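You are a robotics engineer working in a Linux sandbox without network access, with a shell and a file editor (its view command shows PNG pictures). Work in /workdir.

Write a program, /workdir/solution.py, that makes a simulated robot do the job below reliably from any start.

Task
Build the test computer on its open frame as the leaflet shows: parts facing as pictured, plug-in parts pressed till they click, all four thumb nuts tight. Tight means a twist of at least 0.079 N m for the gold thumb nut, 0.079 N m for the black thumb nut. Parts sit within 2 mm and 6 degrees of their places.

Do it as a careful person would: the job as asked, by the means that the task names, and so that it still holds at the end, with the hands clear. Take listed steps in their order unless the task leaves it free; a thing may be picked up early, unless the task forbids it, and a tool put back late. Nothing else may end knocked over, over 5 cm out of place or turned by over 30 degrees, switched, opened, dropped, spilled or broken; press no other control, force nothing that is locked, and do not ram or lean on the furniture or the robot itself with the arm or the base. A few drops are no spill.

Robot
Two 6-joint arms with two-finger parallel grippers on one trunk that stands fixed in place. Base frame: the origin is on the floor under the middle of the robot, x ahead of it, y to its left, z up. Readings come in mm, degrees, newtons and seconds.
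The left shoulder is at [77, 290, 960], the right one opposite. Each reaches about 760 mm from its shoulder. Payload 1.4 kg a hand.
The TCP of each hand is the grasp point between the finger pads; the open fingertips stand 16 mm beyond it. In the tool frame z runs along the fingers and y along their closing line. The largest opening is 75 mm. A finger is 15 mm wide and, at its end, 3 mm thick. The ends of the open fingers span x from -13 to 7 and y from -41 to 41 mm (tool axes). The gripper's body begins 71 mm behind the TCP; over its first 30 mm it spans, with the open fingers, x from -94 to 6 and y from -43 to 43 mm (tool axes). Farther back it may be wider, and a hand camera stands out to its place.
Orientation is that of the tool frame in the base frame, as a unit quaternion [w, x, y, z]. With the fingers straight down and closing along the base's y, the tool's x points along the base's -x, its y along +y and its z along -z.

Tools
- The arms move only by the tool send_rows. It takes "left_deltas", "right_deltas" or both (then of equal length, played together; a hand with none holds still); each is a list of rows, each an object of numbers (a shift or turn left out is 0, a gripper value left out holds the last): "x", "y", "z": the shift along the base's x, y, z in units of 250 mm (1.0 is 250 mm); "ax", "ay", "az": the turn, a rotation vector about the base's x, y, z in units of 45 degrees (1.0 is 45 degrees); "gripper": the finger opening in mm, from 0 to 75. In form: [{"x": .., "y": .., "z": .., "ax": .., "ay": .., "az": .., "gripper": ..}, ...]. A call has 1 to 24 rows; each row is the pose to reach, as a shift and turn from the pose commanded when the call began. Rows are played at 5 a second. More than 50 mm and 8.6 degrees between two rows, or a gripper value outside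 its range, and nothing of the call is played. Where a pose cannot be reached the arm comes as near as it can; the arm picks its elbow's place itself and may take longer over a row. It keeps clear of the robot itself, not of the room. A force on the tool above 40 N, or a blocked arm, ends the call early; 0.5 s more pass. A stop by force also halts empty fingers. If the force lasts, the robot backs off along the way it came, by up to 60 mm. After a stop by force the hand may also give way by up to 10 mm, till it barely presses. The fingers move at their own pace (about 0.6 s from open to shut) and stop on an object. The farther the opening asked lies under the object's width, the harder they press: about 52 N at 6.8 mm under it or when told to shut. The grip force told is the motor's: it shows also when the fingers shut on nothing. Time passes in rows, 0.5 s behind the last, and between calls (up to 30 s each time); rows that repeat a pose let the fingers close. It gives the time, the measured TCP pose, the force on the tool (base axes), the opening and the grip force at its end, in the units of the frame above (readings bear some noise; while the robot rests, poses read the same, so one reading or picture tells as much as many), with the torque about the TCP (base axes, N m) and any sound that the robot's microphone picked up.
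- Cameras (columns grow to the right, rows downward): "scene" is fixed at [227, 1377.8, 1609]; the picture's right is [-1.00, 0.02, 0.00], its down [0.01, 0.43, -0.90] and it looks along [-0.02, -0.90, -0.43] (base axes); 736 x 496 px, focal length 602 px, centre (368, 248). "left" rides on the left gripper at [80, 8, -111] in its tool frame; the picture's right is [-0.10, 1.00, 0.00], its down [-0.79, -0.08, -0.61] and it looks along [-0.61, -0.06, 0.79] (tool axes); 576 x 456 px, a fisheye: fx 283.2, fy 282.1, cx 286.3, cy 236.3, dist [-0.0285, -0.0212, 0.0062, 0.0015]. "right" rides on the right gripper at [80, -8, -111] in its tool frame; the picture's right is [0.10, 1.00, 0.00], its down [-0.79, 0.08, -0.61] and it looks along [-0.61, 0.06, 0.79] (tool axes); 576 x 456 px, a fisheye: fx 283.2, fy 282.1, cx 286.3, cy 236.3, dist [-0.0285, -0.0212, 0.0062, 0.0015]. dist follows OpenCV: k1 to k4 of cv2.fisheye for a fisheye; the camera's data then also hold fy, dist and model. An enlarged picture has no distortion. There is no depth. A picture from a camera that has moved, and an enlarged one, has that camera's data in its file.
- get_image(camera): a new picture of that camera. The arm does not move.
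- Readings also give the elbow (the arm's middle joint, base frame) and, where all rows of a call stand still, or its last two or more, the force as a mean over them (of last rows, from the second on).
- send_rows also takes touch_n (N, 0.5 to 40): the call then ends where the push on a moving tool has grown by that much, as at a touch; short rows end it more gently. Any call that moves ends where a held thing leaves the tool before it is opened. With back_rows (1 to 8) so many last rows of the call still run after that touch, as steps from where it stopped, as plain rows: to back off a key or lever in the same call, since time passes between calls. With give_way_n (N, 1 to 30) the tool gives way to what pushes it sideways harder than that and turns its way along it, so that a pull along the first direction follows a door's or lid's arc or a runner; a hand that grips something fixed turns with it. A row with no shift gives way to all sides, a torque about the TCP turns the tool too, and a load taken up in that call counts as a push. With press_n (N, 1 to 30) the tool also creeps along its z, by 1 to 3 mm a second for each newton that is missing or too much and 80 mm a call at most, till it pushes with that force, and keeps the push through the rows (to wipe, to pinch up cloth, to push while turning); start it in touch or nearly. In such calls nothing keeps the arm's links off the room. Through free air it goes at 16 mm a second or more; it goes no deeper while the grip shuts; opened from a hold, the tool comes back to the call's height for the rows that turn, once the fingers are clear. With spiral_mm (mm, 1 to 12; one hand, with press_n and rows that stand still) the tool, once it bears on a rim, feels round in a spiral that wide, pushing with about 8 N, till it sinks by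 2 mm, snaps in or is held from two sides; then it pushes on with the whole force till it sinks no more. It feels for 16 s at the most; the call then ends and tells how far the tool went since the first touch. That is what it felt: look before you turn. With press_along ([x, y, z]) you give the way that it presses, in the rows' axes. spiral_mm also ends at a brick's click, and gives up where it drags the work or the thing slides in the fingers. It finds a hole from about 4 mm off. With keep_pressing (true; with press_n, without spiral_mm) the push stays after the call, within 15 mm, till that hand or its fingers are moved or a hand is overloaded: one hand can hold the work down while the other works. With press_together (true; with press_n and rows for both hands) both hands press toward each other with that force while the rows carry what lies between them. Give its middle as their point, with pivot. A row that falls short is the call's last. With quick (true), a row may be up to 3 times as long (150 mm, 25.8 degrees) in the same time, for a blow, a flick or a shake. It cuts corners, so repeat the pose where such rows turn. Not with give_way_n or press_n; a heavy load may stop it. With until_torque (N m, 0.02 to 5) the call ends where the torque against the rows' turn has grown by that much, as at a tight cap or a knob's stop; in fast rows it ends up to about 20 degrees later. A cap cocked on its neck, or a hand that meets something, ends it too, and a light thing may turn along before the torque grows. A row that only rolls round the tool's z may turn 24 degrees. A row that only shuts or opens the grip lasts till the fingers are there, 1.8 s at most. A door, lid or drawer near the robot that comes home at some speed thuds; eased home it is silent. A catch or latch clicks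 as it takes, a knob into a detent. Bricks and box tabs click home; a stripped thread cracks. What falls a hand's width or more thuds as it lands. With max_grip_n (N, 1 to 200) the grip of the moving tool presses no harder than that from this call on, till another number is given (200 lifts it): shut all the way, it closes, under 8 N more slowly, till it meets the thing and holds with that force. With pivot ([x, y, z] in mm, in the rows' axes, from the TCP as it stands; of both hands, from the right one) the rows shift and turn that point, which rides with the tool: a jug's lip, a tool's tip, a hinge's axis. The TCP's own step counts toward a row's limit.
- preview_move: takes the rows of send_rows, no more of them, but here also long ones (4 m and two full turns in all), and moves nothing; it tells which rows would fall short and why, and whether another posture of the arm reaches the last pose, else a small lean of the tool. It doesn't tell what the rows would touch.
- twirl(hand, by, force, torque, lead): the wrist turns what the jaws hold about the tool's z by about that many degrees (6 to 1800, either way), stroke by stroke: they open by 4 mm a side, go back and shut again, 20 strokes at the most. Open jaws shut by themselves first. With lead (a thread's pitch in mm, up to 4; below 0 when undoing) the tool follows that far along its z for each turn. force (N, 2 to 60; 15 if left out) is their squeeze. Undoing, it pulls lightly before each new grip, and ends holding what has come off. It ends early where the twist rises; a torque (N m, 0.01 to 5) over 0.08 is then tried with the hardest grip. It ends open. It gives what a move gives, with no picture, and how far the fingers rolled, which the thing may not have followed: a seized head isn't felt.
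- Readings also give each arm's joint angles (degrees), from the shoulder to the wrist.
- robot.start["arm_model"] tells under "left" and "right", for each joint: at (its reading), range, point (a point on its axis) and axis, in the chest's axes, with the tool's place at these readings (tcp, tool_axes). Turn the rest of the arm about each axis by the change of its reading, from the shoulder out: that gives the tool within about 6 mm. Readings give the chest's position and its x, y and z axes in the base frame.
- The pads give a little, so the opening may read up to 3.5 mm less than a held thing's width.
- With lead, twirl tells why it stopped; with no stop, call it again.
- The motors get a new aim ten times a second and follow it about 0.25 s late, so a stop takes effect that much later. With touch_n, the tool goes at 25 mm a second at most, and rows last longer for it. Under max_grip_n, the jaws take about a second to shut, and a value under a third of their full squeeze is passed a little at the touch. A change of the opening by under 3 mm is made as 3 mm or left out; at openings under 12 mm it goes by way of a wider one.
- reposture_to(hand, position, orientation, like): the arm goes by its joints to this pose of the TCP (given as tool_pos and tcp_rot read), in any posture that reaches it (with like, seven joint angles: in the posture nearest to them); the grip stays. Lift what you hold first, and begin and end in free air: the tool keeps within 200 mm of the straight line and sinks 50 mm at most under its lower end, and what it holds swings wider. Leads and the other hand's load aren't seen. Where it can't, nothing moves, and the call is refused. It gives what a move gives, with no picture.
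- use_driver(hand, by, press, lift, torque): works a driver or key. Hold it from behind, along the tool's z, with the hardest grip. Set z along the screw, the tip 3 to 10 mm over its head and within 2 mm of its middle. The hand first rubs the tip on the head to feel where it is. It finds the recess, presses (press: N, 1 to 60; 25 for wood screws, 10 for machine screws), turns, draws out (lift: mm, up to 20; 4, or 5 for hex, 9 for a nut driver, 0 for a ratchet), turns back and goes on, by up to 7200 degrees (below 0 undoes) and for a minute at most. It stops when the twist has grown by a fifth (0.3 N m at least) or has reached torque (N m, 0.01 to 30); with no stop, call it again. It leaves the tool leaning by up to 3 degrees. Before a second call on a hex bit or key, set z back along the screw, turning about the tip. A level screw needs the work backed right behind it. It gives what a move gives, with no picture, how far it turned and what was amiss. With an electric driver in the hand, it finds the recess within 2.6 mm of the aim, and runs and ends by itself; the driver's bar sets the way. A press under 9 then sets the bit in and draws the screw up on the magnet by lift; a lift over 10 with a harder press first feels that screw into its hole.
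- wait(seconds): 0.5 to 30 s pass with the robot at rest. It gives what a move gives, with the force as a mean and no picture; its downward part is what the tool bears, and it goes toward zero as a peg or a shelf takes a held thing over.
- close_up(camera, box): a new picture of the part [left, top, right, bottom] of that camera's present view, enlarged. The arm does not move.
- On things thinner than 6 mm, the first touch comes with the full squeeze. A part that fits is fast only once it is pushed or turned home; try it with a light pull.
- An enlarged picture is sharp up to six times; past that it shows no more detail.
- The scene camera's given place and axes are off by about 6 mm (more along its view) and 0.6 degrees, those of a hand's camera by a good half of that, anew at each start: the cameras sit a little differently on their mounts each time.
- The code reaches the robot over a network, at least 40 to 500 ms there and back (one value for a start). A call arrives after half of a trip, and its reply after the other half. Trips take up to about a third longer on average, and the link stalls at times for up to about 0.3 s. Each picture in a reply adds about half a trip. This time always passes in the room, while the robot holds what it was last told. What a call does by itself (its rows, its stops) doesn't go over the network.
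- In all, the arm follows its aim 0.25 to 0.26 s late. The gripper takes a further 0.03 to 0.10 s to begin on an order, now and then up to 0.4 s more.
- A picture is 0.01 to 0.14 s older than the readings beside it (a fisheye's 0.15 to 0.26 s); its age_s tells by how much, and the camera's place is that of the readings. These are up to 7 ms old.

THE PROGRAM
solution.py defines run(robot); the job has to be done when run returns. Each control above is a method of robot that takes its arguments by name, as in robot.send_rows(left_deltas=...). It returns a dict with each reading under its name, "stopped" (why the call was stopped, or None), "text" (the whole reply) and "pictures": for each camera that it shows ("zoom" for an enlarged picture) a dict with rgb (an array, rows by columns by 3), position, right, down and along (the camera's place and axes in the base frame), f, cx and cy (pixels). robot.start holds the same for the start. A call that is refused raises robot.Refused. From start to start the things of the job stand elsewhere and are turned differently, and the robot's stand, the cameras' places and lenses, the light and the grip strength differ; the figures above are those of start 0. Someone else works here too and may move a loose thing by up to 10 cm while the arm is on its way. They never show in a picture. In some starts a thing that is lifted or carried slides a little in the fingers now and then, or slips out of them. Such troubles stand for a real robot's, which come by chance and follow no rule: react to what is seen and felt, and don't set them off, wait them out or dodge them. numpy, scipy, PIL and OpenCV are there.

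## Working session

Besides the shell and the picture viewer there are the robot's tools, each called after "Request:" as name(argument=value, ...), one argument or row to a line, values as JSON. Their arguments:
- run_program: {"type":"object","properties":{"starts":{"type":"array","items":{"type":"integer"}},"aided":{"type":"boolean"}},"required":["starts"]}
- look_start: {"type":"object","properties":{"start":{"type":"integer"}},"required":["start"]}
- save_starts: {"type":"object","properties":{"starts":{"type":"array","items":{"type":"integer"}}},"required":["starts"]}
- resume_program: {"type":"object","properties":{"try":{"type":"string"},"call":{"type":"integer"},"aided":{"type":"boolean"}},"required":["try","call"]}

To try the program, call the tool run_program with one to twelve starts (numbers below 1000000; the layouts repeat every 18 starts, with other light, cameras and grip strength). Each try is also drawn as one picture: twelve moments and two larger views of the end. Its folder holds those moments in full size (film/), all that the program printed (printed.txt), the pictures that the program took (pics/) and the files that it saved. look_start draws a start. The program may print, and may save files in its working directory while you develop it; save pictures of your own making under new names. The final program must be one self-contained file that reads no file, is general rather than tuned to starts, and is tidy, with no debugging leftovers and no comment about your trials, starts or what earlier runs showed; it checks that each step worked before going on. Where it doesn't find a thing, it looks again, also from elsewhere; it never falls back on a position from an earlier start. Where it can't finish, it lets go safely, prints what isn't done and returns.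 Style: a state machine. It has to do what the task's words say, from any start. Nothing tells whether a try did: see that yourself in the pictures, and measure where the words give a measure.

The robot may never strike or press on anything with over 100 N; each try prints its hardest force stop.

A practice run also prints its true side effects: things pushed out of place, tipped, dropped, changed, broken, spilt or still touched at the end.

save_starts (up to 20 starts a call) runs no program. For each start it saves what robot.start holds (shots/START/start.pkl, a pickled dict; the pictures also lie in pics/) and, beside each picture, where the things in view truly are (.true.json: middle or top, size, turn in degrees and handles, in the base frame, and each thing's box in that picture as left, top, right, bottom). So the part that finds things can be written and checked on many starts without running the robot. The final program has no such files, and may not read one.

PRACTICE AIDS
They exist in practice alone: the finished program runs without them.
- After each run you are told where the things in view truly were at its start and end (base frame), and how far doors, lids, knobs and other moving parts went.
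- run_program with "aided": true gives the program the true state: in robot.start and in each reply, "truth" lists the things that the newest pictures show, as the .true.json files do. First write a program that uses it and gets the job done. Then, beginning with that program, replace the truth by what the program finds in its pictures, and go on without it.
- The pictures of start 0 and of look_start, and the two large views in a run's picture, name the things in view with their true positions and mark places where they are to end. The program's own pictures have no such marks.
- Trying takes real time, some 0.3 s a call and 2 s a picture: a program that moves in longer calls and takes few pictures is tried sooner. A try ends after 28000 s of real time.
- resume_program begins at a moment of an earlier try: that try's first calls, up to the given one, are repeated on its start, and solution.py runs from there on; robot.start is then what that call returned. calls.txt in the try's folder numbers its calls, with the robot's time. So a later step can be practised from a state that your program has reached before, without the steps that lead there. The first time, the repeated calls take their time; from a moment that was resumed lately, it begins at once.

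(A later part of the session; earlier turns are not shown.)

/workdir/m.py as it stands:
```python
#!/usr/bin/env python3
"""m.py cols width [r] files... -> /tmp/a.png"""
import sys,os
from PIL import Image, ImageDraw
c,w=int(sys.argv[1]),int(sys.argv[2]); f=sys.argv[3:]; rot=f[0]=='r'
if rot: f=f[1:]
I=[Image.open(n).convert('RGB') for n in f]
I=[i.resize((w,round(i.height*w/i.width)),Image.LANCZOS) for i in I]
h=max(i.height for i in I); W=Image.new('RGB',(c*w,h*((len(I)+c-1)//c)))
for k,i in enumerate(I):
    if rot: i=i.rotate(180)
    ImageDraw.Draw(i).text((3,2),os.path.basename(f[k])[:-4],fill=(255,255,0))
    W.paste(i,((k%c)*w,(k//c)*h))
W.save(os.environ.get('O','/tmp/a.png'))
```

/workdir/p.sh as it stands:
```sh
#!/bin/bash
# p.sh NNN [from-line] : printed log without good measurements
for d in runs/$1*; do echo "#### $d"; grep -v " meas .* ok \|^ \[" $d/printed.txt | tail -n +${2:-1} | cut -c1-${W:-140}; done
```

```bash
cd /workdir && cat src/h_plan.py
```

```text
# ------------------------------------------------------------------ clearance

def sheet(corners, step):
    """Points spread over a quadrilateral."""
    a, b, c, d = np.array(corners, float)
    rows = np.linspace(0, 1, math.ceil(max(norm(d - a), norm(c - b)) / step) + 1)
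    ends = [(a + share * (d - a), b + share * (c - b)) for share in rows]
    return np.vstack([np.linspace(first, last, math.ceil(norm(last - first) / step) + 1) for first, last in ends])


def skin(solid, step):
    """Points spread over the sides of a solid."""
    under, over = np.split(solid.corners, 2)
    sides = [(under[k - 1], under[k], over[k], over[k - 1]) for k in range(len(under))]
    points = np.vstack([sheet(side, step) for side in sides + ([under, over] if len(under) == 4 else [])])
    return points[spaced(points, range(len(points)), step / 2, len(points))]


class Glove:
    """Points on a shut hand, with the way each moves as it opens and the extra margin that it needs."""

    def __init__(self):
        groups = []
        for side in (1, -1):
            for k, (first, second) in enumerate(zip(FINGER_LEVELS, FINGER_LEVELS[1:])):
                for face in (2, 3):
                    corners = [(x, side * ring[face], ring[0]) for ring, xs in ((first, (first[1], 6.6)), (second, (6.6, second[1])))
                               for x in xs]
                    groups.append((sheet(corners, 5.0 + 5 * k), side, k * (face - 2)))
            groups.append((sheet([(x, side * 25, z) for x, z in ((-94, -52), (7, -52), (7, -66), (-94, -66))], 14), side, 2))
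        groups += [(skin(solid, 20.0), 0, 3) for solid in hand_body()]
        self.points = np.vstack([points for points, _, _ in groups])
        self.sides = np.concatenate([np.full(len(points), side) for points, side, _ in groups])
        self.extras = np.concatenate([np.full(len(points), extra) for points, _, extra in groups])
        self.few = np.unique(np.r_[ConvexHull(self.points + np.outer(self.sides, (0, 15, 0))).vertices])

    def at(self, tools, openings, chosen=slice(None)):
        spread = np.multiply.outer(np.asarray(openings) / 2, self.sides[chosen])
        return placed(tools, self.points[chosen]) + spread[..., None] * tools[..., None, :3, 1]


GLOVE = Glove()


class Relief:
    """The heights of a scene on a millimetre grid, widened by growing margins."""

    CORNER, SIZE = np.array([150, -750]), np.array([850, 1500])
    WIDER, HIGHER = (1, 3, 5, 8, 12, 17), np.array([0.6, 1.0, 1.2, 4.0, 8.0, 12.0])
    GAPS = np.array([2.7, 4.7, 6.7])

    def __init__(self, things, base=None):
        self.plain = np.full(self.SIZE, BENCH_TOP - 200, np.float32) if base is None else base.plain.copy()
        for shape, frame in things:
            for solid in shape.solids:
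                self.stamp(solid, frame)

    def maps(self):
        maps, heights = [], self.plain
        for step in range(1, self.WIDER[-1] + 1):
            heights = cv2.dilate(heights, cv2.getStructuringElement(cv2.MORPH_RECT if step % 2 else cv2.MORPH_CROSS, (3, 3)))
            if step in self.WIDER:
                maps.append(heights + np.float32(self.HIGHER[len(maps)]))
        return np.stack(maps)

    def stamp(self, solid, frame):
        corners = apply(frame, solid.corners)[:, :2] - self.CORNER
        low, high = (np.clip(limit, 0, self.SIZE).astype(int) for limit in (corners.min(0), corners.max(0) + 2))
        normals = solid.normals @ frame[:3, :3].T
        offsets = solid.offsets + normals @ frame[:3, 3] + 0.5 * np.hypot(normals[:, 0], normals[:, 1])
        x, y = (np.arange(a, b) + corner for a, b, corner in zip(low, high, self.CORNER))
        rise = np.where(np.abs(normals[:, 2]) < 1e-5, 1e-5, normals[:, 2])
        bounds = (offsets - np.multiply.outer(x, normals[:, 0])[:, None] - np.multiply.outer(y, normals[:, 1])) / rise
        top, bottom = bounds[..., rise > 0].min(-1), bounds[..., rise < 0].max(-1)
        patch = self.plain[low[0]:high[0], low[1]:high[1]]
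        np.maximum(patch, np.where(top >= bottom, top, -np.inf), out=patch)

    def cells(self, points):
        return tuple(np.moveaxis(np.clip(np.rint(points[..., :2] - self.CORNER), 0, self.SIZE - 1).astype(int), -1, 0))

    def heights(self, points):
        return self.plain[self.cells(points)]

    def clear(self, points, margins):
        return (points[..., 2] >= self.maps[(np.minimum(margins, len(self.WIDER) - 1), *self.cells(points))]).all(-1)

    def room(self, tools, widths):
        """For each hand pose, the widest of the finger gaps that is clear from above; -1 for none."""
        room, left = np.full(len(tools), -1), np.arange(len(tools))
        for grade, finger_gap in enumerate(self.GAPS):
            for chosen in (GLOVE.few, slice(None)):
                fits = [self.clear(GLOVE.at(tools[part], np.minimum(widths[part] + 2 * finger_gap, 75), chosen),
                                   GLOVE.extras[chosen] + grade) for part in np.array_split(left, len(left) // 2000 + 1)]
                left = left[np.concatenate(fits)]
            room[left] = grade
        return room


# --------------------------------------------------------------------- grasps

class Grasps:
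    """Tool poses in a thing's own frame, with the widths that the fingers meet and a cost for each."""

    def __init__(self, frames, widths, costs):
        self.frames, self.widths, self.costs = np.array(frames), np.array(widths, float), np.array(costs, float)

    def some(self, chosen):
        return Grasps(self.frames[chosen], self.widths[chosen], self.costs[chosen])


def grasps_at(pinch, kind):
    """Frame, width and cost of the ways to put the pads on two faces."""
    face = np.array([np.cross(UP, pinch.across), UP])
    half = pinch.size / 2
    pad = np.array([(x, z) for z in np.arange(0.5, 27, 1.0) for x in np.arange(6.1, -5.9 - 0.87 * z, -1.0)])
    anchors = [np.zeros(2)] + [sign * half * axis * 0.7 for axis in np.eye(2)[half > 26] for sign in (1, -1)]
    for anchor, angle in itertools.product(anchors, np.radians(np.arange(0, 360, 15))):
        way = np.array([math.sin(angle), -math.cos(angle)])
        behind = (half + np.sign(way) * anchor) / (np.abs(way) + 1e-9)
        entry = int(behind[1] <= behind[0])
        for bite, flip in itertools.product(pinch.bites, (1, -1)):
            axes = np.c_[np.cross(flip * pinch.across, way @ face), flip * pinch.across, way @ face]
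            tip = anchor + way * ((bite - 6.3 * abs(way[1 - entry])) / abs(way[entry]) - behind[entry])
            touching = tip + np.outer(pad[:, 0], face @ axes[:, 0]) - np.outer(pad[:, 1], way)
            touching = touching[(np.abs(touching) <= half).all(1)]
            if bite < pinch.size[entry] + 3 and len(touching) >= 30:
                arm = norm(face @ (kind.centre - pinch.middle) - touching.mean(0))
                cost = (36 + 0.12 * arm * min(kind.weight, 4.0) + 0.25 * arm) / math.sqrt(min(len(touching), 300)) - 2.0
                yield pose(pinch.middle + (tip - TIP * way) @ face, axes), pinch.width, cost


@functools.lru_cache(maxsize=None)
def grasps_of(kind):
    """The grasps that the hand can slip over the thing along its fingers."""
    grasps = Grasps(*zip(*(grasp for pinch in kind.pinches for grasp in grasps_at(pinch, kind))))
    good = np.ones(len(grasps.frames), bool)
    for back in (0, 12, 26, 45):
        points = GLOVE.at(grasps.frames @ pose((0, 0, -back)), grasps.widths + 2 * Relief.GAPS[0])
        near = ((points > kind.shape.low - 8) & (points < kind.shape.high + 8)).all(-1) & good[:, None]
        owner, spot = np.nonzero(near)
        for part in np.array_split(np.arange(len(owner)), len(owner) // 5000 + 1):
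            touch = kind.shape.distance(points[owner[part], spot[part]]) < 0.4 + 2.0 * GLOVE.extras[spot[part]]
            good[owner[part][touch]] = False
    return grasps.some(good)


def hands_apart(first, second):
    """Whether two hands keep clear of each other, for all pairs out of two sets of grasps."""
    grid, corner, step = hand_field()
    result = np.zeros((len(first.frames), len(second.frames)), bool)
    points = GLOVE.at(second.frames, second.widths + 14, slice(None, None, 3))
    for k, (frame, width) in enumerate(zip(first.frames, first.widths)):
        local = apply(inverse(frame), points)
        local[..., 1] = np.abs(local[..., 1]) - (width / 2 + 7) * (local[..., 2] > -66)
        cells = np.clip(np.rint((local - corner) / step), 0, np.array(grid.shape) - 1).astype(int)
        result[k] = (grid[tuple(np.moveaxis(cells, -1, 0))] > 7.0 + 3.0 * GLOVE.extras[::3]).all(1)
    return result


@functools.lru_cache(maxsize=None)
def hand_field():
    """Distances from a shut hand on a grid."""
    corner, step = np.array([-140.0, -60.0, -240.0]), 4.0
    cells = np.stack(np.meshgrid(np.arange(72), np.arange(40), np.arange(76), indexing="ij"), -1)
    shape = hand_shape(0.0)
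    return np.array([shape.distance(corner + step * layer.reshape(-1, 3)) for layer in cells]).reshape(72, 40, 76), corner, step


# ---------------------------------------------------------------------- routes

class Move:
    """What to do next with a thing: the arm, its grasp, the thing's pose and the opening to come or go with."""

    def __init__(self, action, arm, grasp, width, place, opening, cost):
        self.action, self.arm, self.grasp, self.width = action, arm, grasp, width
        self.place, self.opening, self.cost = place, opening, cost


class Planner:
    """Finds the cheapest way to bring a thing to a goal, regrasping it on the bench or in the air where needed."""

    REGRASP, HANDOVER = 12.0, 10.0

    def __init__(self, scene):
        self.scene, self.arms = scene, scene.arms

    def bare(self):
        return Relief([(self.scene.bench.shape, self.scene.bench.pose)])

    def relief(self, *without, extra=()):
        things = [(thing.shape, thing.pose) for thing in self.scene.placed() if thing.hand is None and thing not in without]
        return Relief([*things, *extra], self.bare)

    def reach_costs(self, arm, tools):
        """How awkward tool poses are for an arm; infinite where it can't take them."""
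        q = arm.calibration.roughly(tools)
        room = leeway(q)
        wrist = tools[..., :3, 3] - tools[..., :3, :3] @ WRIST_TO_TCP
        camera = placed(tools, np.array([[95.0, 0.0, -120.0]]))[..., 0, :]
        good = (room > 1.0) & (np.minimum(wrist[..., 0], camera[..., 0]) > 170)
        return np.where(good, 16.0 / (np.maximum(room, 0) + 2.0) + (np.maximum(60.0 - q[..., 2], 0) / 14) ** 2, np.inf)

    def standing_costs(self, grasps, places, relief, upright=1.0, care=1.0):
        """Cost and finger room for each place, arm and grasp, for a thing that is taken or left from above."""
        tools = places[:, None] @ grasps.frames
        costs = np.full((len(places), 2, len(grasps.frames)), np.inf)
        where = np.nonzero(tools[..., 2, 2] < -0.4)
        tools = tools[where]
        above = tools.copy()
        above[:, 2, 3] += 25.0
        reach = np.array([np.where(arm.calibration.leeway(above) > -2, self.reach_costs(arm, tools), np.inf) for arm in self.arms])
        room = np.full(len(tools), -1)
        useful = np.isfinite(reach).any(0)
        room[useful] = relief.room(tools[useful], grasps.widths[where[1]][useful])
        tilt = np.degrees(np.arccos(-np.maximum(tools[:, 2, 2], -1)))
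        costs[where[0], :, where[1]] = (care * reach + np.array([2.5, 0.8, 0.0, np.inf])[room] + upright * (tilt / 35) ** 2).T
        rooms = np.zeros((len(places), len(grasps.frames)), int)
        rooms[where] = room
        return costs, rooms

    def free_spots(self, relief, radius, count, banned=None):
        """Bare places on the mat and the trays with room for a thing, near the arms and spread out."""
        heights = relief.plain if banned is None else np.maximum(relief.plain, banned.plain)
        space = sum(cv2.distanceTransform((np.abs(heights - floor) < 1.0).astype(np.uint8), cv2.DIST_L2, 5)[::10, ::10]
                    for floor in (BENCH_TOP, BENCH_TOP + 4.0))
        cells = np.argwhere(space > radius + 12)
        points = np.c_[cells * 10 + Relief.CORNER, heights[::10, ::10][tuple(cells.T)]]
        distance = np.min([np.linalg.norm(points[:, :2] - arm.chain.base[:2], axis=1) for arm in self.arms], axis=0)
        score = 1.5 * np.abs(distance - 380) - 3.0 * np.minimum(space[tuple(cells.T)] - radius, 35) + 0.15 * np.abs(points[:, 1])
        return points[spaced(points, np.argsort(score), 60.0, count)]

    def bench_places(self, kind, relief, rests, banned=None):
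        spots = self.free_spots(relief, 0.8 * kind.shape.radius, 8, banned)
        return np.array([pose(spot, rz(yaw)) @ rest for spot in spots for rest in rests
                         for yaw in range(0, 360 // kind.repeats + 1 if abs(rest[2, 2]) > 0.99 else 360, 45)]).reshape(-1, 4, 4)

    def air_places(self, kind):
        count = 400
        random = np.random.default_rng(1)
        places = np.tile(np.eye(4), (count, 1, 1))
        places[:, :3, :3] = Rotation.random(count, random_state=1).as_matrix()
        middles = random.uniform((370, -50, 935), (470, 50, 965), (count, 3))
        places[:, :3, 3] = middles - places[:, :3, :3] @ kind.shape.middle
        return places

    def air_costs(self, grasps, places):
        """Cost for each place, arm and grasp of holding a thing in the air with the hand on its own side."""
        tools = places[:, None] @ grasps.frames
        costs = np.full((len(places), 2, len(grasps.frames)), np.inf)
        for k, arm in enumerate(self.arms):
            where = np.nonzero((tools[..., 2, 2] < -0.15) & (arm.chain.mirror * tools[..., 1, 2] < -0.1))
            costs[where[0], k, where[1]] = self.reach_costs(arm, tools[where]) + 1.0 + tools[where][:, 2, 2] + np.where(
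                arm.calibration.leeway(tools[where] @ pose((0, 0, -60))) > 3, 0, np.inf)
        return costs

    def plan(self, thing, goal, shunned=()):
        """The next move for a thing on the bench or in a hand, or None."""
        grasps, relief = grasps_of(thing.kind), self.relief()
        if thing.hand is None:
            start, rooms = self.standing_costs(grasps, thing.pose[None], relief)
            start = start[0] + grasps.costs + self.penalties(grasps, shunned)
        else:
            grasps = Grasps([inverse(thing.local), *grasps.frames], [thing.width, *grasps.widths], [0.0, *grasps.costs])
            start = np.full((2, len(grasps.frames)), np.inf)
            start[self.arms.index(thing.hand), 0] = 0.0
        if not np.isfinite(start).any():
            return None
        stations = [("deliver", *goal.options(self, thing, grasps))]
        ahead = {"deliver": stations[0][2]}
        if (start + ahead["deliver"].min(0, initial=np.inf)).min() > start.min() + goal.good_enough:
            stations += self.detours(thing, grasps, start, ahead, shunned)
        totals = [ahead[action] + start for action, *_ in stations]
        choice = int(np.argmin([total.min(initial=np.inf) for total in totals]))
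        if not np.isfinite(totals[choice]).any():
            return None
        action, places, _, leaving = stations[choice]
        place, side, index = np.unravel_index(totals[choice].argmin(), totals[choice].shape)
        cost, width = totals[choice].min(), grasps.widths[index]
        if thing.hand is None:
            return Move("pick", self.arms[side], grasps.frames[index], width, thing.pose, width + 2 * Relief.GAPS[rooms[0, index]], cost)
        if action == "hand_over":
            index = leaving[place, side, index]
            width = grasps.widths[index]
            return Move(action, self.arms[1 - side], grasps.frames[index], width, places[place], width + 16, cost)
        return Move(action, self.arms[side], grasps.frames[index], width, places[place], width + 2 * Relief.GAPS[leaving[place, index]], cost)

    def penalties(self, grasps, shunned):
        """Makes grasps dearer that are like ones that have failed."""
        result = np.zeros((2, len(grasps.frames)))
        for arm, frame in shunned:
            near = np.linalg.norm(grasps.frames[:, :3, 3] - frame[:3, 3], axis=1) < 12
            result[self.arms.index(arm)] += 3.0 * (near & (np.einsum("kij,ij->k", grasps.frames[:, :3, :3], frame[:3, :3]) > 2.9))
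        return result

    def detours(self, thing, grasps, start, ahead, shunned):
        """Adds the costs to the goal by way of the bench and of the other hand."""
        kind, relief = thing.kind, self.relief(thing)
        taking = grasps.costs + self.penalties(grasps, shunned)
        taking[:, 0] += np.inf if thing.hand is not None else 0.0
        spots = self.bench_places(kind, relief, kind.rests)
        standing, rooms = self.standing_costs(grasps, spots, relief)
        meetings = self.air_places(kind)
        holding = self.air_costs(grasps, meetings) if kind.shape.radius > 25 else np.zeros((0, 2, len(grasps.frames)))
        partners = np.zeros(holding.shape, int)
        apart = hands_apart(grasps, grasps) if len(holding) else None
        value = ahead["deliver"].min(0, initial=np.inf)
        for _ in range(4):
            ahead["put_down"] = standing + (standing + taking + value).min((1, 2), keepdims=True) + self.REGRASP
            ahead["hand_over"] = np.full(holding.shape, np.inf)
            for place, side in itertools.product(range(len(holding)), (0, 1)):
                onward = holding[place, 1 - side] + taking[1 - side] + value[1 - side]
                givers, takers = np.flatnonzero(np.isfinite(holding[place, side])), np.flatnonzero(np.isfinite(onward))
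                if len(givers) and len(takers):
                    pairs = np.where(apart[np.ix_(givers, takers)], onward[takers], np.inf)
                    ahead["hand_over"][place, side, givers] = holding[place, side, givers] + pairs.min(1) + self.HANDOVER
                    partners[place, side, givers] = takers[pairs.argmin(1)]
            value = np.min([costs.min(0, initial=np.inf) for costs in ahead.values()], axis=0)
            if np.isfinite(start + value).any():
                break
        return [("put_down", spots, standing, rooms), ("hand_over", meetings, holding, partners)]

    # ---- drawing the frame nearer

    def berth(self):
        """Where the frame is handiest: between the trays, near the bench's edge, toward the left arm."""
        bench, frame = self.scene.bench.pose, self.scene.computer.pose
        reach = np.abs((self.scene.computer.kind.shape.corners @ (bench[:3, :3].T @ frame[:3, :3]).T)).max(0)
        x = max(BENCH_X[0] + reach[0] + 6.0, apply(inverse(bench), (430, 0, 0))[0])
        right, left = RACK_AT[1] + 120 + reach[1], -104 - reach[1]
        return pose(apply(bench, (x, max(left - 18.0, (left + right) / 2), 0)), frame[:3, :3])

    def lane(self, berth, margin):
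        """A block over the ground that the frame covers on its way."""
        corners = np.vstack([apply(frame, self.scene.computer.kind.shape.corners) for frame in (self.scene.computer.pose, berth)])
        corners = np.vstack([corners[:, :2] + margin * rz(angle)[:2, 0] for angle in range(0, 360, 45)])
        return Shape([prism(corners[ConvexHull(corners).vertices], (BENCH_TOP - 10, BENCH_TOP + 200), None, sharp=False)])

    def towed(self, frame, stud, shift):
        """The poses of the frame while it trails behind a stud that is drawn along."""
        frames = []
        for _ in range(6):
            point = apply(frame, (*stud, 0))
            arm = point - frame[:3, 3]
            frame = shifted(turned_about(frame, point, rz(math.degrees(np.cross(arm, shift / 6)[2] / (arm @ arm + 90.0 ** 2)))), shift / 6)
            frames.append(frame)
        return np.array(frames)

    def pull(self, berth):
        """The pull at a stud that brings the frame nearest to its berth, or None."""
        computer, relief = self.scene.computer, self.relief(self.scene.computer)
        rim = sheet([(-103, -123, 0), (103, -123, 0), (103, 123, 0), (-103, 123, 0)], 4.0)
        feet = oblong((-94, 94), (-112, 112), 0)
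        grasps = grasps_of(computer.kind)
        standing, _ = self.standing_costs(grasps, computer.pose[None], self.relief())

        def distance(frame):
            return np.dot(gap(frame, berth), (1.0, 1.3))

        pulls = []
        for stud, length, angle in itertools.product(STUDS, (20, 35, 50, 65), range(0, 360, 15)):
            shift = length * rz(angle)[:, 0]
            frames = self.towed(computer.pose, stud, shift)
            if (distance(frames[-1]) < distance(computer.pose) - 12 and relief.heights(placed(frames[1:], rim)).max() < BENCH_TOP + 1
                    and relief.heights(placed(frames, feet)).min() > BENCH_TOP - 1):
                own = np.linalg.norm(grasps.frames[:, :2, 3] - stud, axis=1) < 40
                ends = np.array([shifted(tool, shift) for tool in computer.pose @ grasps.frames])
                costs = standing[0] + grasps.costs + [np.where(own, self.reach_costs(arm, ends), np.inf) for arm in self.arms]
                side, k = np.unravel_index(costs.argmin(), costs.shape)
                move = Move("draw", self.arms[side], grasps.frames[k], grasps.widths[k], frames[-1], 22.0, distance(frames[-1]) + costs.min())
                move.shift = shift
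                pulls.append(move)
        return min((move for move in pulls if np.isfinite(move.cost)), key=lambda move: move.cost, default=None)

    # ---- ways through the air

    def lifted(self, arm, q, height):
        """Joint positions on the way straight up to a height, as far as the joints allow."""
        tool = arm.calibration.tool(Posture(q, np.zeros(6)))
        return [q] if height < tool[2, 3] + 2 else [q, *arm.line(tool, raised(tool, height - tool[2, 3]))]

    def passes(self, arm, first, last, relief):
        """Whether the hand and its load get from one posture to another with room to spare."""
        count = math.ceil(np.abs(last - first).max() / 1.5) + 1
        tools = np.array([arm.calibration.tool(Posture(q, np.zeros(6))) for q in np.linspace(first, last, count + 1)])
        points = GLOVE.at(tools, np.full(len(tools), arm.opening))
        if arm.load is not None:
            points = np.concatenate([points, placed(tools @ arm.load.local, arm.load.kind.skin)], axis=1)
        if not relief.clear(points, np.full(points.shape[1], 5)).all():
            return False
        other = self.arms[arm is self.arms[0]]
        obstacles = [(hand_shape(75.0), other.tool)] + ([(other.load.shape, other.load.pose)] if other.load else [])
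        for shape, frame in obstacles:
            local = apply(inverse(frame), points[:, ::2].reshape(-1, 3))
            local = local[np.linalg.norm(local - shape.middle, axis=1) < shape.radius + 12]
            if len(local) and shape.distance(local).min() < 6.0:
                return False
        return True

    def way(self, arm, q):
        """Joint positions that lead to q: up, across and down."""
        relief = self.relief()
        for height in BENCH_TOP + np.arange(40, 330, 35):
            rise, fall = self.lifted(arm, arm.goal, height), self.lifted(arm, q, height)
            for between in ([], [arm.resting]):
                stops = [rise[-1], *between, fall[-1]]
                if (not between or height > BENCH_TOP + 220) and all(self.passes(arm, a, b, relief) for a, b in zip(stops, stops[1:])):
                    return rise[1:] + between + fall[::-1]
        raise Trouble(f"no free way for the {arm.side} arm")
```

```bash
cd /workdir && cat src/g_sight.py src/d_parts.py
```

```text
# --------------------------------------------------------------------- scene

def in_holder(name, height=5.0, axes=None):
    return pose(np.add(RACK_AT, (*HOLDERS[name][:2], height)), axes)


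STORED = [("mainboard", pose((0, 0, 21.6)), (1.5, 1.5, 0.3, 0.3, 0.3, 1.0)),
          ("processor", pose((-150, 60, 16)), (4, 4, 0.3, 0.5, 0.5, 7)),
          ("contact frame", pose((-150, -35, 16)), (8, 5, 1.5, 1, 8, 3)),
          ("memory", in_holder("near memory", 4, ry(3.4)), (0.5, 0.5, 0.5, 0.4, 3, 0.4)),
          ("memory", in_holder("far memory", 4, ry(-3.4)), (0.5, 0.5, 0.5, 0.4, 3, 0.4)),
          ("power module", in_holder("power", 4), (0.5, 0.5, 0.5, 2, 0.5, 0.7)),
          ("drive", in_holder("drive", 4), (0.5, 1.0, 0.5, 2, 0.5, 0.7)),
          ("card", in_holder("card", 4), (0.5, 1.0, 0.5, 3, 0.5, 0.5)),
          ("cooler", in_holder("cooler", 4), (1, 1, 0.5, 1, 1, 1)),
          ("fan", in_holder("fan", 44), (1, 1, 0.5, 1, 2, 1))]
LANDMARKS = (("mainboard",), ("memory", "power module", "drive", "card"))
LOOSE = ["frame", "heat sink", "gold nut", "gold nut", "button", "black nut", "black nut"]
LYING, TILTED = np.array([1.0, 1.0, 0.3, 0.5, 0.5, 1.0]), np.array([1.0, 1.0, 4.0, 8.0, 8.0, 1.0])


def across_sight(view, point):
    return np.linalg.svd((point - view.eye[:3, 3])[None])[2][1:]


class Scene:
    """The bench and all that is on it, kept up to date from the hands' pictures."""

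    def __init__(self, robot):
        self.belief = Belief()
        self.arms = [Arm(robot, side, self.belief) for side in ("left", "right")]
        common = np.zeros((6, len(self.belief.covariance)))
        for arm in self.arms:
            common[:, arm.calibration.slot][:, Calibration.STAND] = lever(pose((500, 0, BENCH_TOP)), arm.chain.base).T
        self.belief.covariance += common.T @ variances((40, 40, 8, 0.7, 0.7, 2.5)) @ common
        self.kinds = catalogue()
        self.mat = mat_model()
        self.bench = Thing("bench", Kind(joined([(self.mat, pose()), *trays()]), MAT, 0.0), self.belief)
        stocks = [[(self.kinds[name].shape, stored) for name, stored, _ in STORED if name in names] for names in LANDMARKS]
        self.landmarks = [Thing("tray", Kind(joined([tray, *stock]), TRAY, 0.0), self.belief) for tray, stock in zip(trays(), stocks)]
        self.fingers = Thing("fingers", Kind(hand_shape(75.0), FINGER, 0.0), self.belief)
        self.things = [Thing(name, self.kinds[name], self.belief) for name in [entry[0] for entry in STORED] + LOOSE]
        self.computer = self.named("frame")[0]

    def named(self, name):
        return [thing for thing in self.things if thing.name == name]

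    def placed(self):
        return [thing for thing in self.things if thing.local is not None]

    def is_loose(self, thing):
        """Whether a thing is out of the places in the trays."""
        return not any(name == thing.name and norm((self.bench.pose @ stored - thing.pose)[:3, 3]) < 25 for name, stored, _ in STORED)

    def scenery(self, *without):
        """Shapes and poses of all that a camera may see."""
        hands = [(hand_shape(round(arm.opening, 1)), arm.tool) for arm in self.arms if self.fingers not in without]
        if any(thing in self.landmarks for thing in without):
            return [(self.mat, self.bench.pose), *hands]
        return [(thing.shape, thing.pose) for thing in [self.bench, *self.placed()]
                if thing.local is not None and thing not in without] + hands

    # ---- measuring

    def match(self, arm, view, thing):
        """Fits a thing to a picture, as widely as the doubt about it asks."""
        view.eye = arm.eye
        middle, radius = thing.middle, min(thing.shape.radius, 150.0)
        rows = thing.rows(middle) - arm.calibration.eye_rows(arm.posture, middle)
        sight = middle - view.eye[:3, 3]
        noise = variances([0.08] * 3 + [math.degrees(0.08 / radius)] * 3)
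        noise[:3, :3] += np.outer(sight, sight) * (0.14 / radius) ** 2
        match = Match([view], thing.shape, thing.pose, self.belief.doubt(rows) + noise, self.scenery(thing)).solve()
        match.rows, match.colours = rows, match.colouring()
        match.quality = math.sqrt(match.support * match.colours) * (match.count >= 8)
        return match

    def adopt(self, match):
        self.belief.learn(match.rows, match.prior, match.twist, match.covariance)

    def measure(self, arm, view, thing, least=0.42):
        match = self.match(arm, view, thing)
        good = match.quality >= least and match.surprise < 7.0
        trace("measure", thing.name, match, good, view, self)
        if good:
            self.adopt(match)
            view.eye, thing.seen = arm.eye, True
        return good

    def exposure(self, view, thing, frame=None):
        """The share of a thing that is in a picture and not hidden."""
        points = apply(thing.pose if frame is None else frame, thing.shape.edges.mean(1)[::len(thing.shape.edges) // 60 + 1])
        reach = np.linalg.norm(points - view.eye[:3, 3], axis=1)
        depth = cast(self.scenery(thing), view.eye[:3, 3], unit(points - view.eye[:3, 3]))[0]
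        return np.mean(view.shows(view.project(points)) & (depth > reach - 5))

    def zoom(self, arm, points, margin=10.0):
        """An enlarged picture of some points and their surroundings."""
        lens = arm.lens
        lens.eye = arm.eye
        pixels = lens.project(np.asarray(points))
        low, high = pixels.min(0), pixels.max(0)
        least = max(48.0 * (lens.rays((low + high) / 2) @ lens.eye[:3, 2]) ** 2, 16.0)
        half = min(max((high - low).max() / 2 + margin / lens.grain(np.mean(points, axis=0)), least), 200.0)
        middle = np.clip((low + high) / 2, half + 1, lens.size - half - 1)
        return self.picture(arm, [*(middle - half), *(middle + half)])

    def picture(self, arm, box=None):
        """A new picture, with its exposure and tint set by what is known to be in it."""
        view = arm.picture(box)
        if arm.oriented:
            pixels = np.stack(np.meshgrid(*(np.linspace(4, size - 5, 24) for size in view.size)), -1).reshape(-1, 2)
            _, colour, normal, _ = cast(self.scenery(), view.eye[:3, 3], view.rays(pixels))
            expected, seen = shaded(colour, normal), sample(view.blurred(1.5), pixels)
            good = ~np.isnan(expected[:, 0]) & (likeness(seen, expected) > 0.25) & view.shows(pixels)
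            if good.sum() > 40:
                view.rgb, view.blurs = view.rgb * np.float32(np.median((expected[good] + 5) / (seen[good] + 5), axis=0)), {}
        return view

    def look_at(self, arm, thing, least=0.45):
        """Measures a thing in an enlarged picture."""
        doubt = self.belief.doubt(thing.rows(thing.middle) - arm.calibration.eye_rows(arm.posture, thing.middle))
        margin = 8.0 + min(1.5 * math.sqrt(np.trace(doubt[:3, :3])), 30.0)
        return self.measure(arm, self.zoom(arm, apply(thing.pose, thing.shape.corners), margin), thing, least)

    # ---- getting to know the cameras and the bench

    def calibrate(self, arm):
        """Learns from the fingers how the camera sits, and from the mat how it tints."""
        view = arm.picture()
        pixels = np.stack(np.meshgrid(*(np.arange(0, size, 4) for size in view.size)), -1).reshape(-1, 2)
        colours = sample(view.rgb, pixels[view.rays(pixels)[:, 2] < -0.5])
        mat = colours[likeness(colours, np.array(MAT, float)) > 0.5]
        if len(mat) > 200:
            arm.gain = arm.gain * MAT / np.median(mat, axis=0)
        self.fingers.shape = hand_shape(round(arm.opening, 1))
        self.fingers.put(pose(), np.zeros((6, 6)), arm)
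        tips = [(x, y * (arm.opening / 2 + 10), z) for x, z in ((7, TIP), (-30, -20)) for y in (-1, 1)]
        return self.measure(arm, self.zoom(arm, apply(arm.tool, tips)), self.fingers, 0.3)

    def orient(self, arm):
        """Finds the trays in an arm's first pictures, with the help of the parts stored on them."""
        view = arm.picture()
        if self.bench.local is None:
            arm.oriented = any(self.try_bench(arm, view, pixel) for pixel in self.spots(view, self.kinds["mainboard"], None))
            for thing, (_, stored, spread) in zip(self.things, STORED if arm.oriented else ()):
                thing.put(self.bench.pose @ stored, variances(spread))
            return
        for tray in sorted(self.landmarks, key=lambda tray: view.grain(tray.middle)):
            view.eye = arm.eye
            if self.exposure(view, tray) > 0.75 and view.grain(tray.middle) < 1.7:
                arm.oriented |= self.look_at(arm, tray, 0.55)

    def try_bench(self, arm, view, pixel):
        """Takes a green patch for the mainboard on its tray, and sees whether that fits."""
        stored, before = STORED[0][1], self.belief.covariance.copy()
        point = view.on_level(pixel, BENCH_TOP + stored[2, 3])
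        for thing in (self.bench, *self.landmarks):
            thing.put(pose(point - stored[:3, 3]), np.zeros((6, 6)))
        self.belief.tie(across_sight(view, point) @ arm.calibration.eye_rows(arm.posture, point)[:3], np.eye(2) * 20.0 ** 2)
        if not self.look_at(arm, self.landmarks[0], 0.58):
            self.bench.local, self.belief.covariance = None, before
            return False
        offset = arm.calibration.values[:3] * (1, 1, 0)
        for thing in (self.bench, *self.landmarks):
            thing.local = shifted(thing.local, -offset)
        for each in self.arms:
            each.calibration.values[:3] -= offset
        return True

    # ---- finding things

    def ground(self, view):
        """For a grid of pixels: the colours expected, and where nothing new can be made out."""
        grid = np.stack(np.meshgrid(*(np.arange(0, size, 2) for size in view.size)), -1)
        x, y, _ = np.moveaxis(apply(inverse(self.bench.pose), view.on_level(grid, BENCH_TOP + 20)), -1, 0)
        inside = (x > BENCH_X[0] - 60) & (x < 330) & (y > BENCH_Y[0]) & (y < BENCH_Y[1] + 30) & view.shows(grid)
        expected = np.full((*inside.shape, 3), np.nan)
        _, colour, normal, _ = cast(self.scenery(), view.eye[:3, 3], view.rays(grid[inside]))
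        expected[inside] = shaded(colour, normal)
        return expected

    def spots(self, view, kind, expected):
        """Pixels where a patch of the kind's colour shows that nothing known accounts for."""
        seen = view.blurred(0.7)[::2, ::2]
        like = likeness(seen, kind.mark)
        if expected is not None and kind.shape.radius < 20:
            like = np.maximum(like, likeness(seen, 0.75 * kind.mark + 0.25 * expected))
        mask = like > 0.4
        if expected is not None:
            known = np.isnan(expected[..., 0]) | (likeness(np.nan_to_num(expected), kind.mark) > 0.4)
            mask &= (like > likeness(seen, expected)) & ~known
        size = 1 + 2 * (kind.shape.radius > 40)
        mask = cv2.morphologyEx(mask.astype(np.uint8), cv2.MORPH_OPEN, np.ones((2, 2) if size == 1 else (size, size)))
        mask = cv2.morphologyEx(mask, cv2.MORPH_CLOSE, np.ones((size, size)))
        _, _, stats, centres = cv2.connectedComponentsWithStats(mask)
        found = []
        for cells, pixel in zip(stats[1:, cv2.CC_STAT_AREA], 2 * centres[1:]):
            area = cells * (2 * view.grain(view.on_level(pixel, BENCH_TOP + 10))) ** 2
            if 0.1 * kind.patch < area < 6 * kind.shape.radius ** 2 and view.rays(pixel)[2] < -0.25:
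                found.append((abs(math.log(area / kind.patch)), pixel))
        return [pixel for _, pixel in sorted(found, key=lambda entry: entry[0])[:4]]

    def support(self, point):
        """Height of what lies under a point."""
        fixed = [(thing.shape, thing.pose) for thing in (self.bench, self.computer) if thing.local is not None]
        offsets = np.array([(0, 0, 0), (4, 0, 0), (-4, 0, 0), (0, 4, 0), (0, -4, 0)])
        drops = [cast(fixed, np.r_[point[:2], BENCH_TOP + 300] + offset, -UP[None])[0][0] for offset in offsets]
        return BENCH_TOP + 300 - min(np.median(drops), 300.0)

    def guesses(self, view, thing, ray):
        """Rated resting poses that put the thing's coloured patch on a ray, best first."""
        kind, origin, others = thing.kind, view.eye[:3, 3], self.scenery(thing)
        random = np.random.default_rng(0)
        jitter = random.normal(size=(48, 6)) * (*[0.1 * kind.shape.radius + 0.5] * 2, 0, 0, 0, 8)
        rated = []
        for rank, rest in enumerate(kind.rests):
            height = apply(rest, kind.mark_at)[2]
            floor = self.support(origin + ray * (BENCH_TOP + height - origin[2]) / ray[2])
            point = origin + ray * (floor + height - origin[2]) / ray[2]
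            for yaw in range(0, 360 // kind.repeats if abs(rest[2, 2]) > 0.99 else 360, 30):
                frame = pose(axes=rz(yaw)) @ rest
                frame = shifted(frame, point - apply(frame, kind.mark_at))
                frames = twisted(frame, apply(frame, kind.shape.middle), jitter)
                scores = Pattern(view, kind.shape, frame, others).rate(frames)
                rated.append((scores.max() * (1.0 if rank == 0 else 0.96), frames[scores.argmax()]))
        return sorted(rated, key=lambda entry: -entry[0])

    def try_pose(self, arm, view, thing, frame, spread):
        """Fits a thing from a guess that was read off this picture. Gives the fit and the belief that goes with it."""
        before = self.belief.covariance.copy()
        thing.put(frame, variances(spread * (80, 80, 1, 1, 1, 10)))
        rows = thing.rows(thing.middle) - arm.calibration.eye_rows(arm.posture, thing.middle)
        self.belief.tie(across_sight(view, thing.middle) @ rows[:3], np.eye(2) * (0.06 * thing.shape.radius + 0.6) ** 2)
        match = self.match(arm, view, thing)
        match.belief, self.belief.covariance, thing.local = self.belief.covariance, before, None
        return match

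    def identify(self, arm, view, thing, pixel):
        """Looks whether a coloured patch is the thing, and how it lies."""
        ray = view.rays(pixel)
        guesses = self.guesses(view, thing, ray)
        if guesses[0][0] < 0.25:
            return False
        if thing.shape.radius < 90 * view.grain(guesses[0][1][:3, 3]):
            view = self.zoom(arm, apply(guesses[0][1], thing.shape.corners), 0.5 * thing.shape.radius)
            guesses = self.guesses(view, thing, ray)
            if guesses[0][0] < 0.35:
                return False
        spread = TILTED if 30 < thing.shape.radius < 120 else LYING
        best = max((self.try_pose(arm, view, thing, frame, spread) for _, frame in guesses[:5]),
                   key=lambda match: match.quality + 0.03 * (lean(match.frame) < 30))
        good = best.quality >= (0.56 if thing.shape.radius < 20 else 0.52) and self.exposure(view, thing, best.frame) > 0.65
        trace("identify", thing.name, best, good, view, self)
        if good:
            self.belief.covariance, thing.local, thing.hand, thing.seen = best.belief, best.guess, None, True
            self.adopt(best)
        return good

    def plainly_shown(self, view, thing):
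        return view.grain(thing.middle) < 0.25 + 0.1 * min(thing.shape.radius, 14.0) and self.exposure(view, thing) > 0.7

    def looks_right(self, view, thing):
        """Whether the colours in a wide picture are much as the thing should make them."""
        jitter = np.random.default_rng(0).normal(size=(60, 6)) * (2.5, 2.5, 0.5, 0, 0, 1)
        pattern = Pattern(view, thing.shape, thing.pose, self.scenery(thing))
        return pattern.rate(twisted(thing.pose, thing.middle, jitter)).max() > 0.42

    def scan(self, arm):
        """Takes a wide picture, checks what is known against it and looks in it for what is missing."""
        view = self.picture(arm)
        things = sorted(self.things, key=lambda thing: -thing.shape.radius)
        for thing in things:
            if thing.local is not None and thing.hand is None and self.plainly_shown(view, thing):
                if not (thing.seen and self.looks_right(view, thing)):
                    self.belief.loosen(thing, variances((1.5, 1.5, 0.1, 0.3, 0.3, 3.0)) * thing.seen)
                    if not self.look_at(arm, thing, 0.52):
                        thing.local, thing.seen = None, False
                    view.eye = arm.eye
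        expected = None
        for thing in things:
            if thing.local is None:
                expected = self.ground(view) if expected is None else expected
                if any(self.identify(arm, view, thing, pixel) for pixel in self.spots(view, thing.kind, expected)):
                    expected, view.eye = None, arm.eye


# --------------------------------------------------------------------- kinds

class Pinch:
    """Two opposite faces for the fingers: their middle, the direction across them and their measures."""

    def __init__(self, middle, across, width, length, height, bites=(7.0, 13.0, 22.0)):
        self.middle, self.across, self.width = np.array(middle, float), np.array(across, float), width
        self.size, self.bites = np.array([length, height], float), bites


class Kind:
    """A sort of thing: its shape, its telling colour, its weight in newtons and how often it repeats round z."""

    def __init__(self, shape, mark, weight, pinches=(), repeats=1, centre=None):
        self.shape, self.mark, self.weight = shape, np.array(mark, float), weight
        self.pinches, self.repeats = pinches, repeats
        self.centre = shape.middle if centre is None else np.array(centre, float)
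        self.rests = self.find_rests()
        marked = [solid for solid in shape.solids if np.abs(solid.colour - self.mark).max() < 25]
        largest = max(marked, key=lambda solid: ConvexHull(solid.corners).area)
        self.mark_at = largest.corners.mean(0) if len(marked) < 4 else shape.middle
        self.patch = min(sum(ConvexHull(solid.corners).area for solid in marked) / 4, 1.5 * shape.radius ** 2)

    def skin(self):
        """Points on its outside, for checking that it is carried clear."""
        hull = ConvexHull(self.shape.corners)
        sides = self.shape.corners[np.vstack([hull.simplices[:, :2], hull.simplices[:, 1:], hull.simplices[:, ::2]])]
        points = np.vstack([self.shape.corners[hull.vertices], points_along(sides, 6.0)[0]])
        return points[spaced(points, range(len(points)), 9.0, 400)]

    def find_rests(self):
        """The poses in which it lies firmly on a level top, upright ones first."""
        hull = ConvexHull(self.shape.corners)
        rests, seen = [], []
        for plane in sorted(hull.equations, key=lambda plane: plane[2]):
            down = plane[:3]
            key = np.r_[down[2], math.hypot(*down[:2]) * np.exp(1j * self.repeats * math.atan2(down[1], down[0]))]
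            if any(np.abs(key - other).max() < 0.1 for other in seen):
                continue
            hinge = np.cross(down, -UP) if abs(down[2]) < 0.9999 else np.array([1.0, 0.0, 0.0])
            rest = pose(axes=turn(unit(hinge) * math.degrees(math.acos(np.clip(-down[2], -1, 1)))))
            centre, corners = apply(rest, self.centre), apply(rest, self.shape.corners)
            floor = corners[:, 2].min()
            foot = cv2.convexHull(corners[corners[:, 2] < floor + 0.1, :2].astype(np.float32))
            if cv2.pointPolygonTest(foot, tuple(centre[:2]), True) > 0.09 * (centre[2] - floor):
                seen.append(key)
                rests.append(shifted(rest, (-centre[0], -centre[1], -floor)))
        return rests


ALONG_X, ALONG_Y = (1, 0, 0), (0, 1, 0)


def square_pinches(width, zs):
    return [Pinch((0, 0, sum(zs) / 2), across, width, width, zs[1] - zs[0]) for across in (ALONG_X, ALONG_Y)]


def nut_kind(colour):
    pinches = [Pinch((0, 0, 6.8), rz(angle)[:, 0], 13.5, 13.5, 13.5, (7.0, 10.0)) for angle in range(0, 180, 15)]
    return Kind(nut_model(colour), colour, 0.1, pinches, 16)


def catalogue():
    spacers = [Pinch((x, y, PLATE_TOP + 5), rz(angle)[:, 0], 8.5, 9, 10, (7.5,)) for x, y in STUDS for angle in (0, 60, 120)]
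    return {
        "frame": Kind(frame_model(), (60, 61, 61), 24.0, spacers),
        "mainboard": Kind(board_model(), GREEN, 3.4, [Pinch((-53.5, 0, 3.5), ALONG_X, 27.3, 50, 7, (6.0,))], centre=(15, 0, 5)),
        "gold nut": nut_kind(GOLD),
        "black nut": nut_kind(BLACK),
        "processor": Kind(processor_model(), SILVER, 0.3, [Pinch((0, 0, 2.3), ALONG_X, 40, 26, 4.7, (4.4,))]),
        "contact frame": Kind(contact_frame_model(), RED, 0.3, [Pinch((0, 0, 3.5), ALONG_X, 54, 50, 7, (6.0, 8.0))], 2),
        "heat sink": Kind(heat_sink_model(), (34, 57, 96), 0.1, square_pinches(20, (0, 17.9)), 4, (0, 0, 7)),
        "power module": Kind(power_model(), (175, 148, 50), 0.3, [Pinch((-8, 0.2, 24), ALONG_Y, 8.1, 30, 25)]),
        "memory": Kind(memory_model(), (94, 72, 140), 0.3, [Pinch((0, 0, 20), ALONG_X, 7, 129, 24)]),
        "cooler": Kind(cooler_model(), COPPER, 2.5, [Pinch((0, 0, 70.6), ALONG_X, 35.8, 79.8, 70.3),
                                                     Pinch((0, 0, 6.5), ALONG_Y, 37, 37, 13)], centre=(-3, 0, 52)),
        "fan": Kind(fan_model(), (46, 48, 48), 0.8, [Pinch((0, 0, 0), ALONG_X, 25, 80, 80)]),
        "button": Kind(button_model(), BLACK, 0.1, square_pinches(16, (0.8, 17.1)), 4),
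        "drive": Kind(drive_model(), (70, 126, 130), 0.6, [Pinch((0, 0, 50), ALONG_Y, 7, 70, 100)]),
        "card": Kind(card_model(), (128, 60, 62), 1.5, [Pinch((-11, 7.5, 41), ALONG_Y, 16.7, 109, 50)]),
    }
```

```bash
cd /workdir && tail -8 runs/039_start10/calls.txt; ./m.py 2 1400 runs/039_start10/film/09_76s.png runs/039_start10/film/10_89s.png runs/039_start10/film/11_90s.png runs/039_start10/m035.jpg; ./p.sh 039_start7 | tail -90
```

```text
68 73.3 s send_rows
69 73.4 s close_up
70 76.4 s send_rows
71 79.2 s send_rows
72 80.8 s send_rows
73 83.5 s send_rows
74 89.3 s send_rows
75 90.1 s reposture_to
== checkpoint 101 arrange black nut t=156 real=205
choose black nut deliver left 0.37 26.9 [-0.01  0.   -1.  ] [400.   400.   740.02]
== checkpoint 101 deliver black nut t=156 real=206
== checkpoint 101 put_down black nut t=156 real=206
== checkpoint 108 arrange black nut t=172 real=226
choose gold nut pick left 1.97 26.9 [-0. -0. -1.] [471.79 287.8  740.03]
== checkpoint 108 pick gold nut t=172 real=228
close_on miss [ 0.57 -0.8  -0.23]
gripped 12.8 13.5
== checkpoint 117 arrange gold nut t=191 real=246
choose gold nut deliver left 0.33 26.9 [ 0.  0. -1.] [400.   370.   740.02]
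== checkpoint 117 deliver gold nut t=191 real=247
== checkpoint 117 put_down gold nut t=191 real=247
== checkpoint 124 arrange gold nut t=206 real=267
choose black nut pick left 2.12 26.9 [-0.01 -0.   -1.  ] [483.71 243.05 740.04]
== checkpoint 124 pick black nut t=206 real=268
close_on miss [0.44 0.13 0.97]
gripped 12.8 13.5
== checkpoint 133 arrange black nut t=224 real=286
choose black nut deliver left 0.39 26.9 [-0.01 -0.01 -1.  ] [400.   470.   740.02]
== checkpoint 133 deliver black nut t=224 real=287
== checkpoint 133 put_down black nut t=224 real=287
== checkpoint 140 arrange black nut t=241 real=309
pull (130.75532620620558, 0.06998459617529859) left [-62.79 -16.82   0.  ] [-81.38 -56.05  30.19]
== checkpoint 140 draw black nut t=241 real=310
close_on miss [ 0.6  -0.84 -0.1 ]
gripped 8.2 8.5
drawn [-62.79 -16.82   0.  ] [-39.5   -8.19  -1.63] (41.25286292296046, 4.351346862742723) [11.3  4.1  0.1] 8.2
== checkpoint 153 arrange black nut t=270 real=337
pull (99.53723408598931, 1.8251476075715722) left [-50.   0.   0.] [-78.   98.   29.1]
== checkpoint 153 draw black nut t=270 real=337
close_on miss [ 0.74 -0.62  1.61]
close_on miss [ 0.69 -0.44 -0.36]
gripped 8.2 8.5
drawn [-50.   0.   0.] [-27.92  -1.3   -0.08] (28.87641762007582, 4.656922522137962) [11.1 -1.9 -2.2] 8.3
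== checkpoint 167 arrange black nut t=301 real=367
pull (81.97690195730331, 2.633884970161248) left [-65.   0.   0.] [-81.38 -56.05  30.19]
== checkpoint 167 draw black nut t=301 real=368
close_on miss [-2.18  0.26 -3.63]
close_on miss [ 0.13 -0.27  1.47]
close_on miss [1.23 0.54 1.29]
close_on miss [1.55 0.2  0.89]
gripped 8.2 8.5
drawn [-65.   0.   0.] [-42.77   3.89  -0.18] (43.78553198219019, 4.197030664271331) [12.   2.2 -0.3] 8.2
== checkpoint 183 arrange black nut t=338 real=402
pull (49.5938811030683, 1.9156117256442757) left [-30.31  17.5    0.  ] [-78.   98.   29.1]
== checkpoint 183 draw black nut t=338 real=402
close_on miss [-0.26 -2.25  0.16]
close_on miss [-0.4   0.12 -1.21]
close_on miss [-0.9  -0.54 -1.71]
close_on miss [-1.06 -1.18 -0.61]
gripped 8.2 8.5
drawn [-30.31  17.5    0.  ] [-13.47  10.22  -0.32] (17.520303799496308, 3.488367098790754) [10.2 -7.9 -2. ] 8.2
== checkpoint 199 arrange black nut t=374 real=438
pull (39.177693544667896, 1.3270152225594836) left [-48.3   12.94   0.  ] [-78.  -58.   29.1]
== checkpoint 199 draw black nut t=374 real=438
close_on miss [ 0.27 -0.01  1.65]
close_on miss [ 0.21 -0.55  0.78]
gripped 8.2 8.5
drawn [-48.3   12.94   0.  ] [-27.12  10.48   0.86] (30.04085925318183, 4.631505354518526) [10.9 -1.7 -0.3] 8.3
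== checkpoint 213 arrange black nut t=405 real=472
choose mainboard pick left 6.71 36.7 [ 0.    0.26 -0.97] [615.33 449.18 761.48]
== checkpoint 213 pick mainboard t=405 real=472
close_on miss [ 1.28 -0.01 -0.91]
gripped 26.9 27.3
choose mainboard deliver left 1.61 40.7 [-0.02  0.26 -0.96] [517.68 215.36 762.2 ]
== checkpoint 221 deliver mainboard t=423 real=490
hover [-1.72  0.32] 12.62 13.85 [ 0.1   0.25 -0.14 -0.34  0.22  0.11]
hover [-2.24 -0.26] 10.57 11.77 [-0.13  0.06 -0.25 -0.15  0.07 -0.07]
hover [ 1.15 -1.01] 12.38 13.03 [ 0.01 -0.27  0.8  -0.62  0.12  0.1 ]
hover [-1.01  0.61] 11.17 11.29 [ 0.01  0.02 -0.17  0.08  0.04 -0.16]
lower [ 0.64 -0.42] [8.83 9.75] [-2.1  0.2 -1.1] 
bear 4.0 [-1.59 -1.82] [4.79 7.66] [ 0.6  0.7 -2.6] 
stir [-1.68 -0.61] [0.21 2.16] [ 1.1 -0.6 -0.5] 
lower [0.25 0.76] [0.37 0.99] [-1.6  0.4 -0.3] 
bear 5 [-0.9   0.65] [-0.22  1.  ] [-0.8  0.2  0.2] 
== checkpoint 236 check mainboard t=460 real=539
inspect [0.48 0.95] -0.11 1.04
choose gold nut pick left 3.04 26.9 [ 0.  0. -1.] [399.62 370.81 740.02]
== checkpoint 238 pick gold nut t=462 real=543
close_on miss [-1.03  0.3   2.09]
close_on miss [-0.72 -1.06  1.14]
close_on miss [-0.36 -0.52  0.69]
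gripped 12.8 13.5
choose gold nut deliver left 0.86 26.9 [-0.01 -0.   -1.  ] [434.74 290.14 762.5 ]
== checkpoint 249 deliver gold nut t=489 real=567
076 meas gold nut      BAD q0.38 s0.33 c0.44 n218 su2.8 tw[ 3.3  0.  -5.3 -0.9  0.9 -0.1] @[437.8 290.4 782.7]
077 meas gold nut      BAD q0.39 s0.35 c0.44 n212 su1.5 tw[ 3.3  0.1 -5.6 -1.9 -0.6 -0.8] @[438.  290.4 782.4]
Trouble in 'deliver': the gold nut is not seen where it should be
== checkpoint 251 recover gold nut t=494 real=575
```

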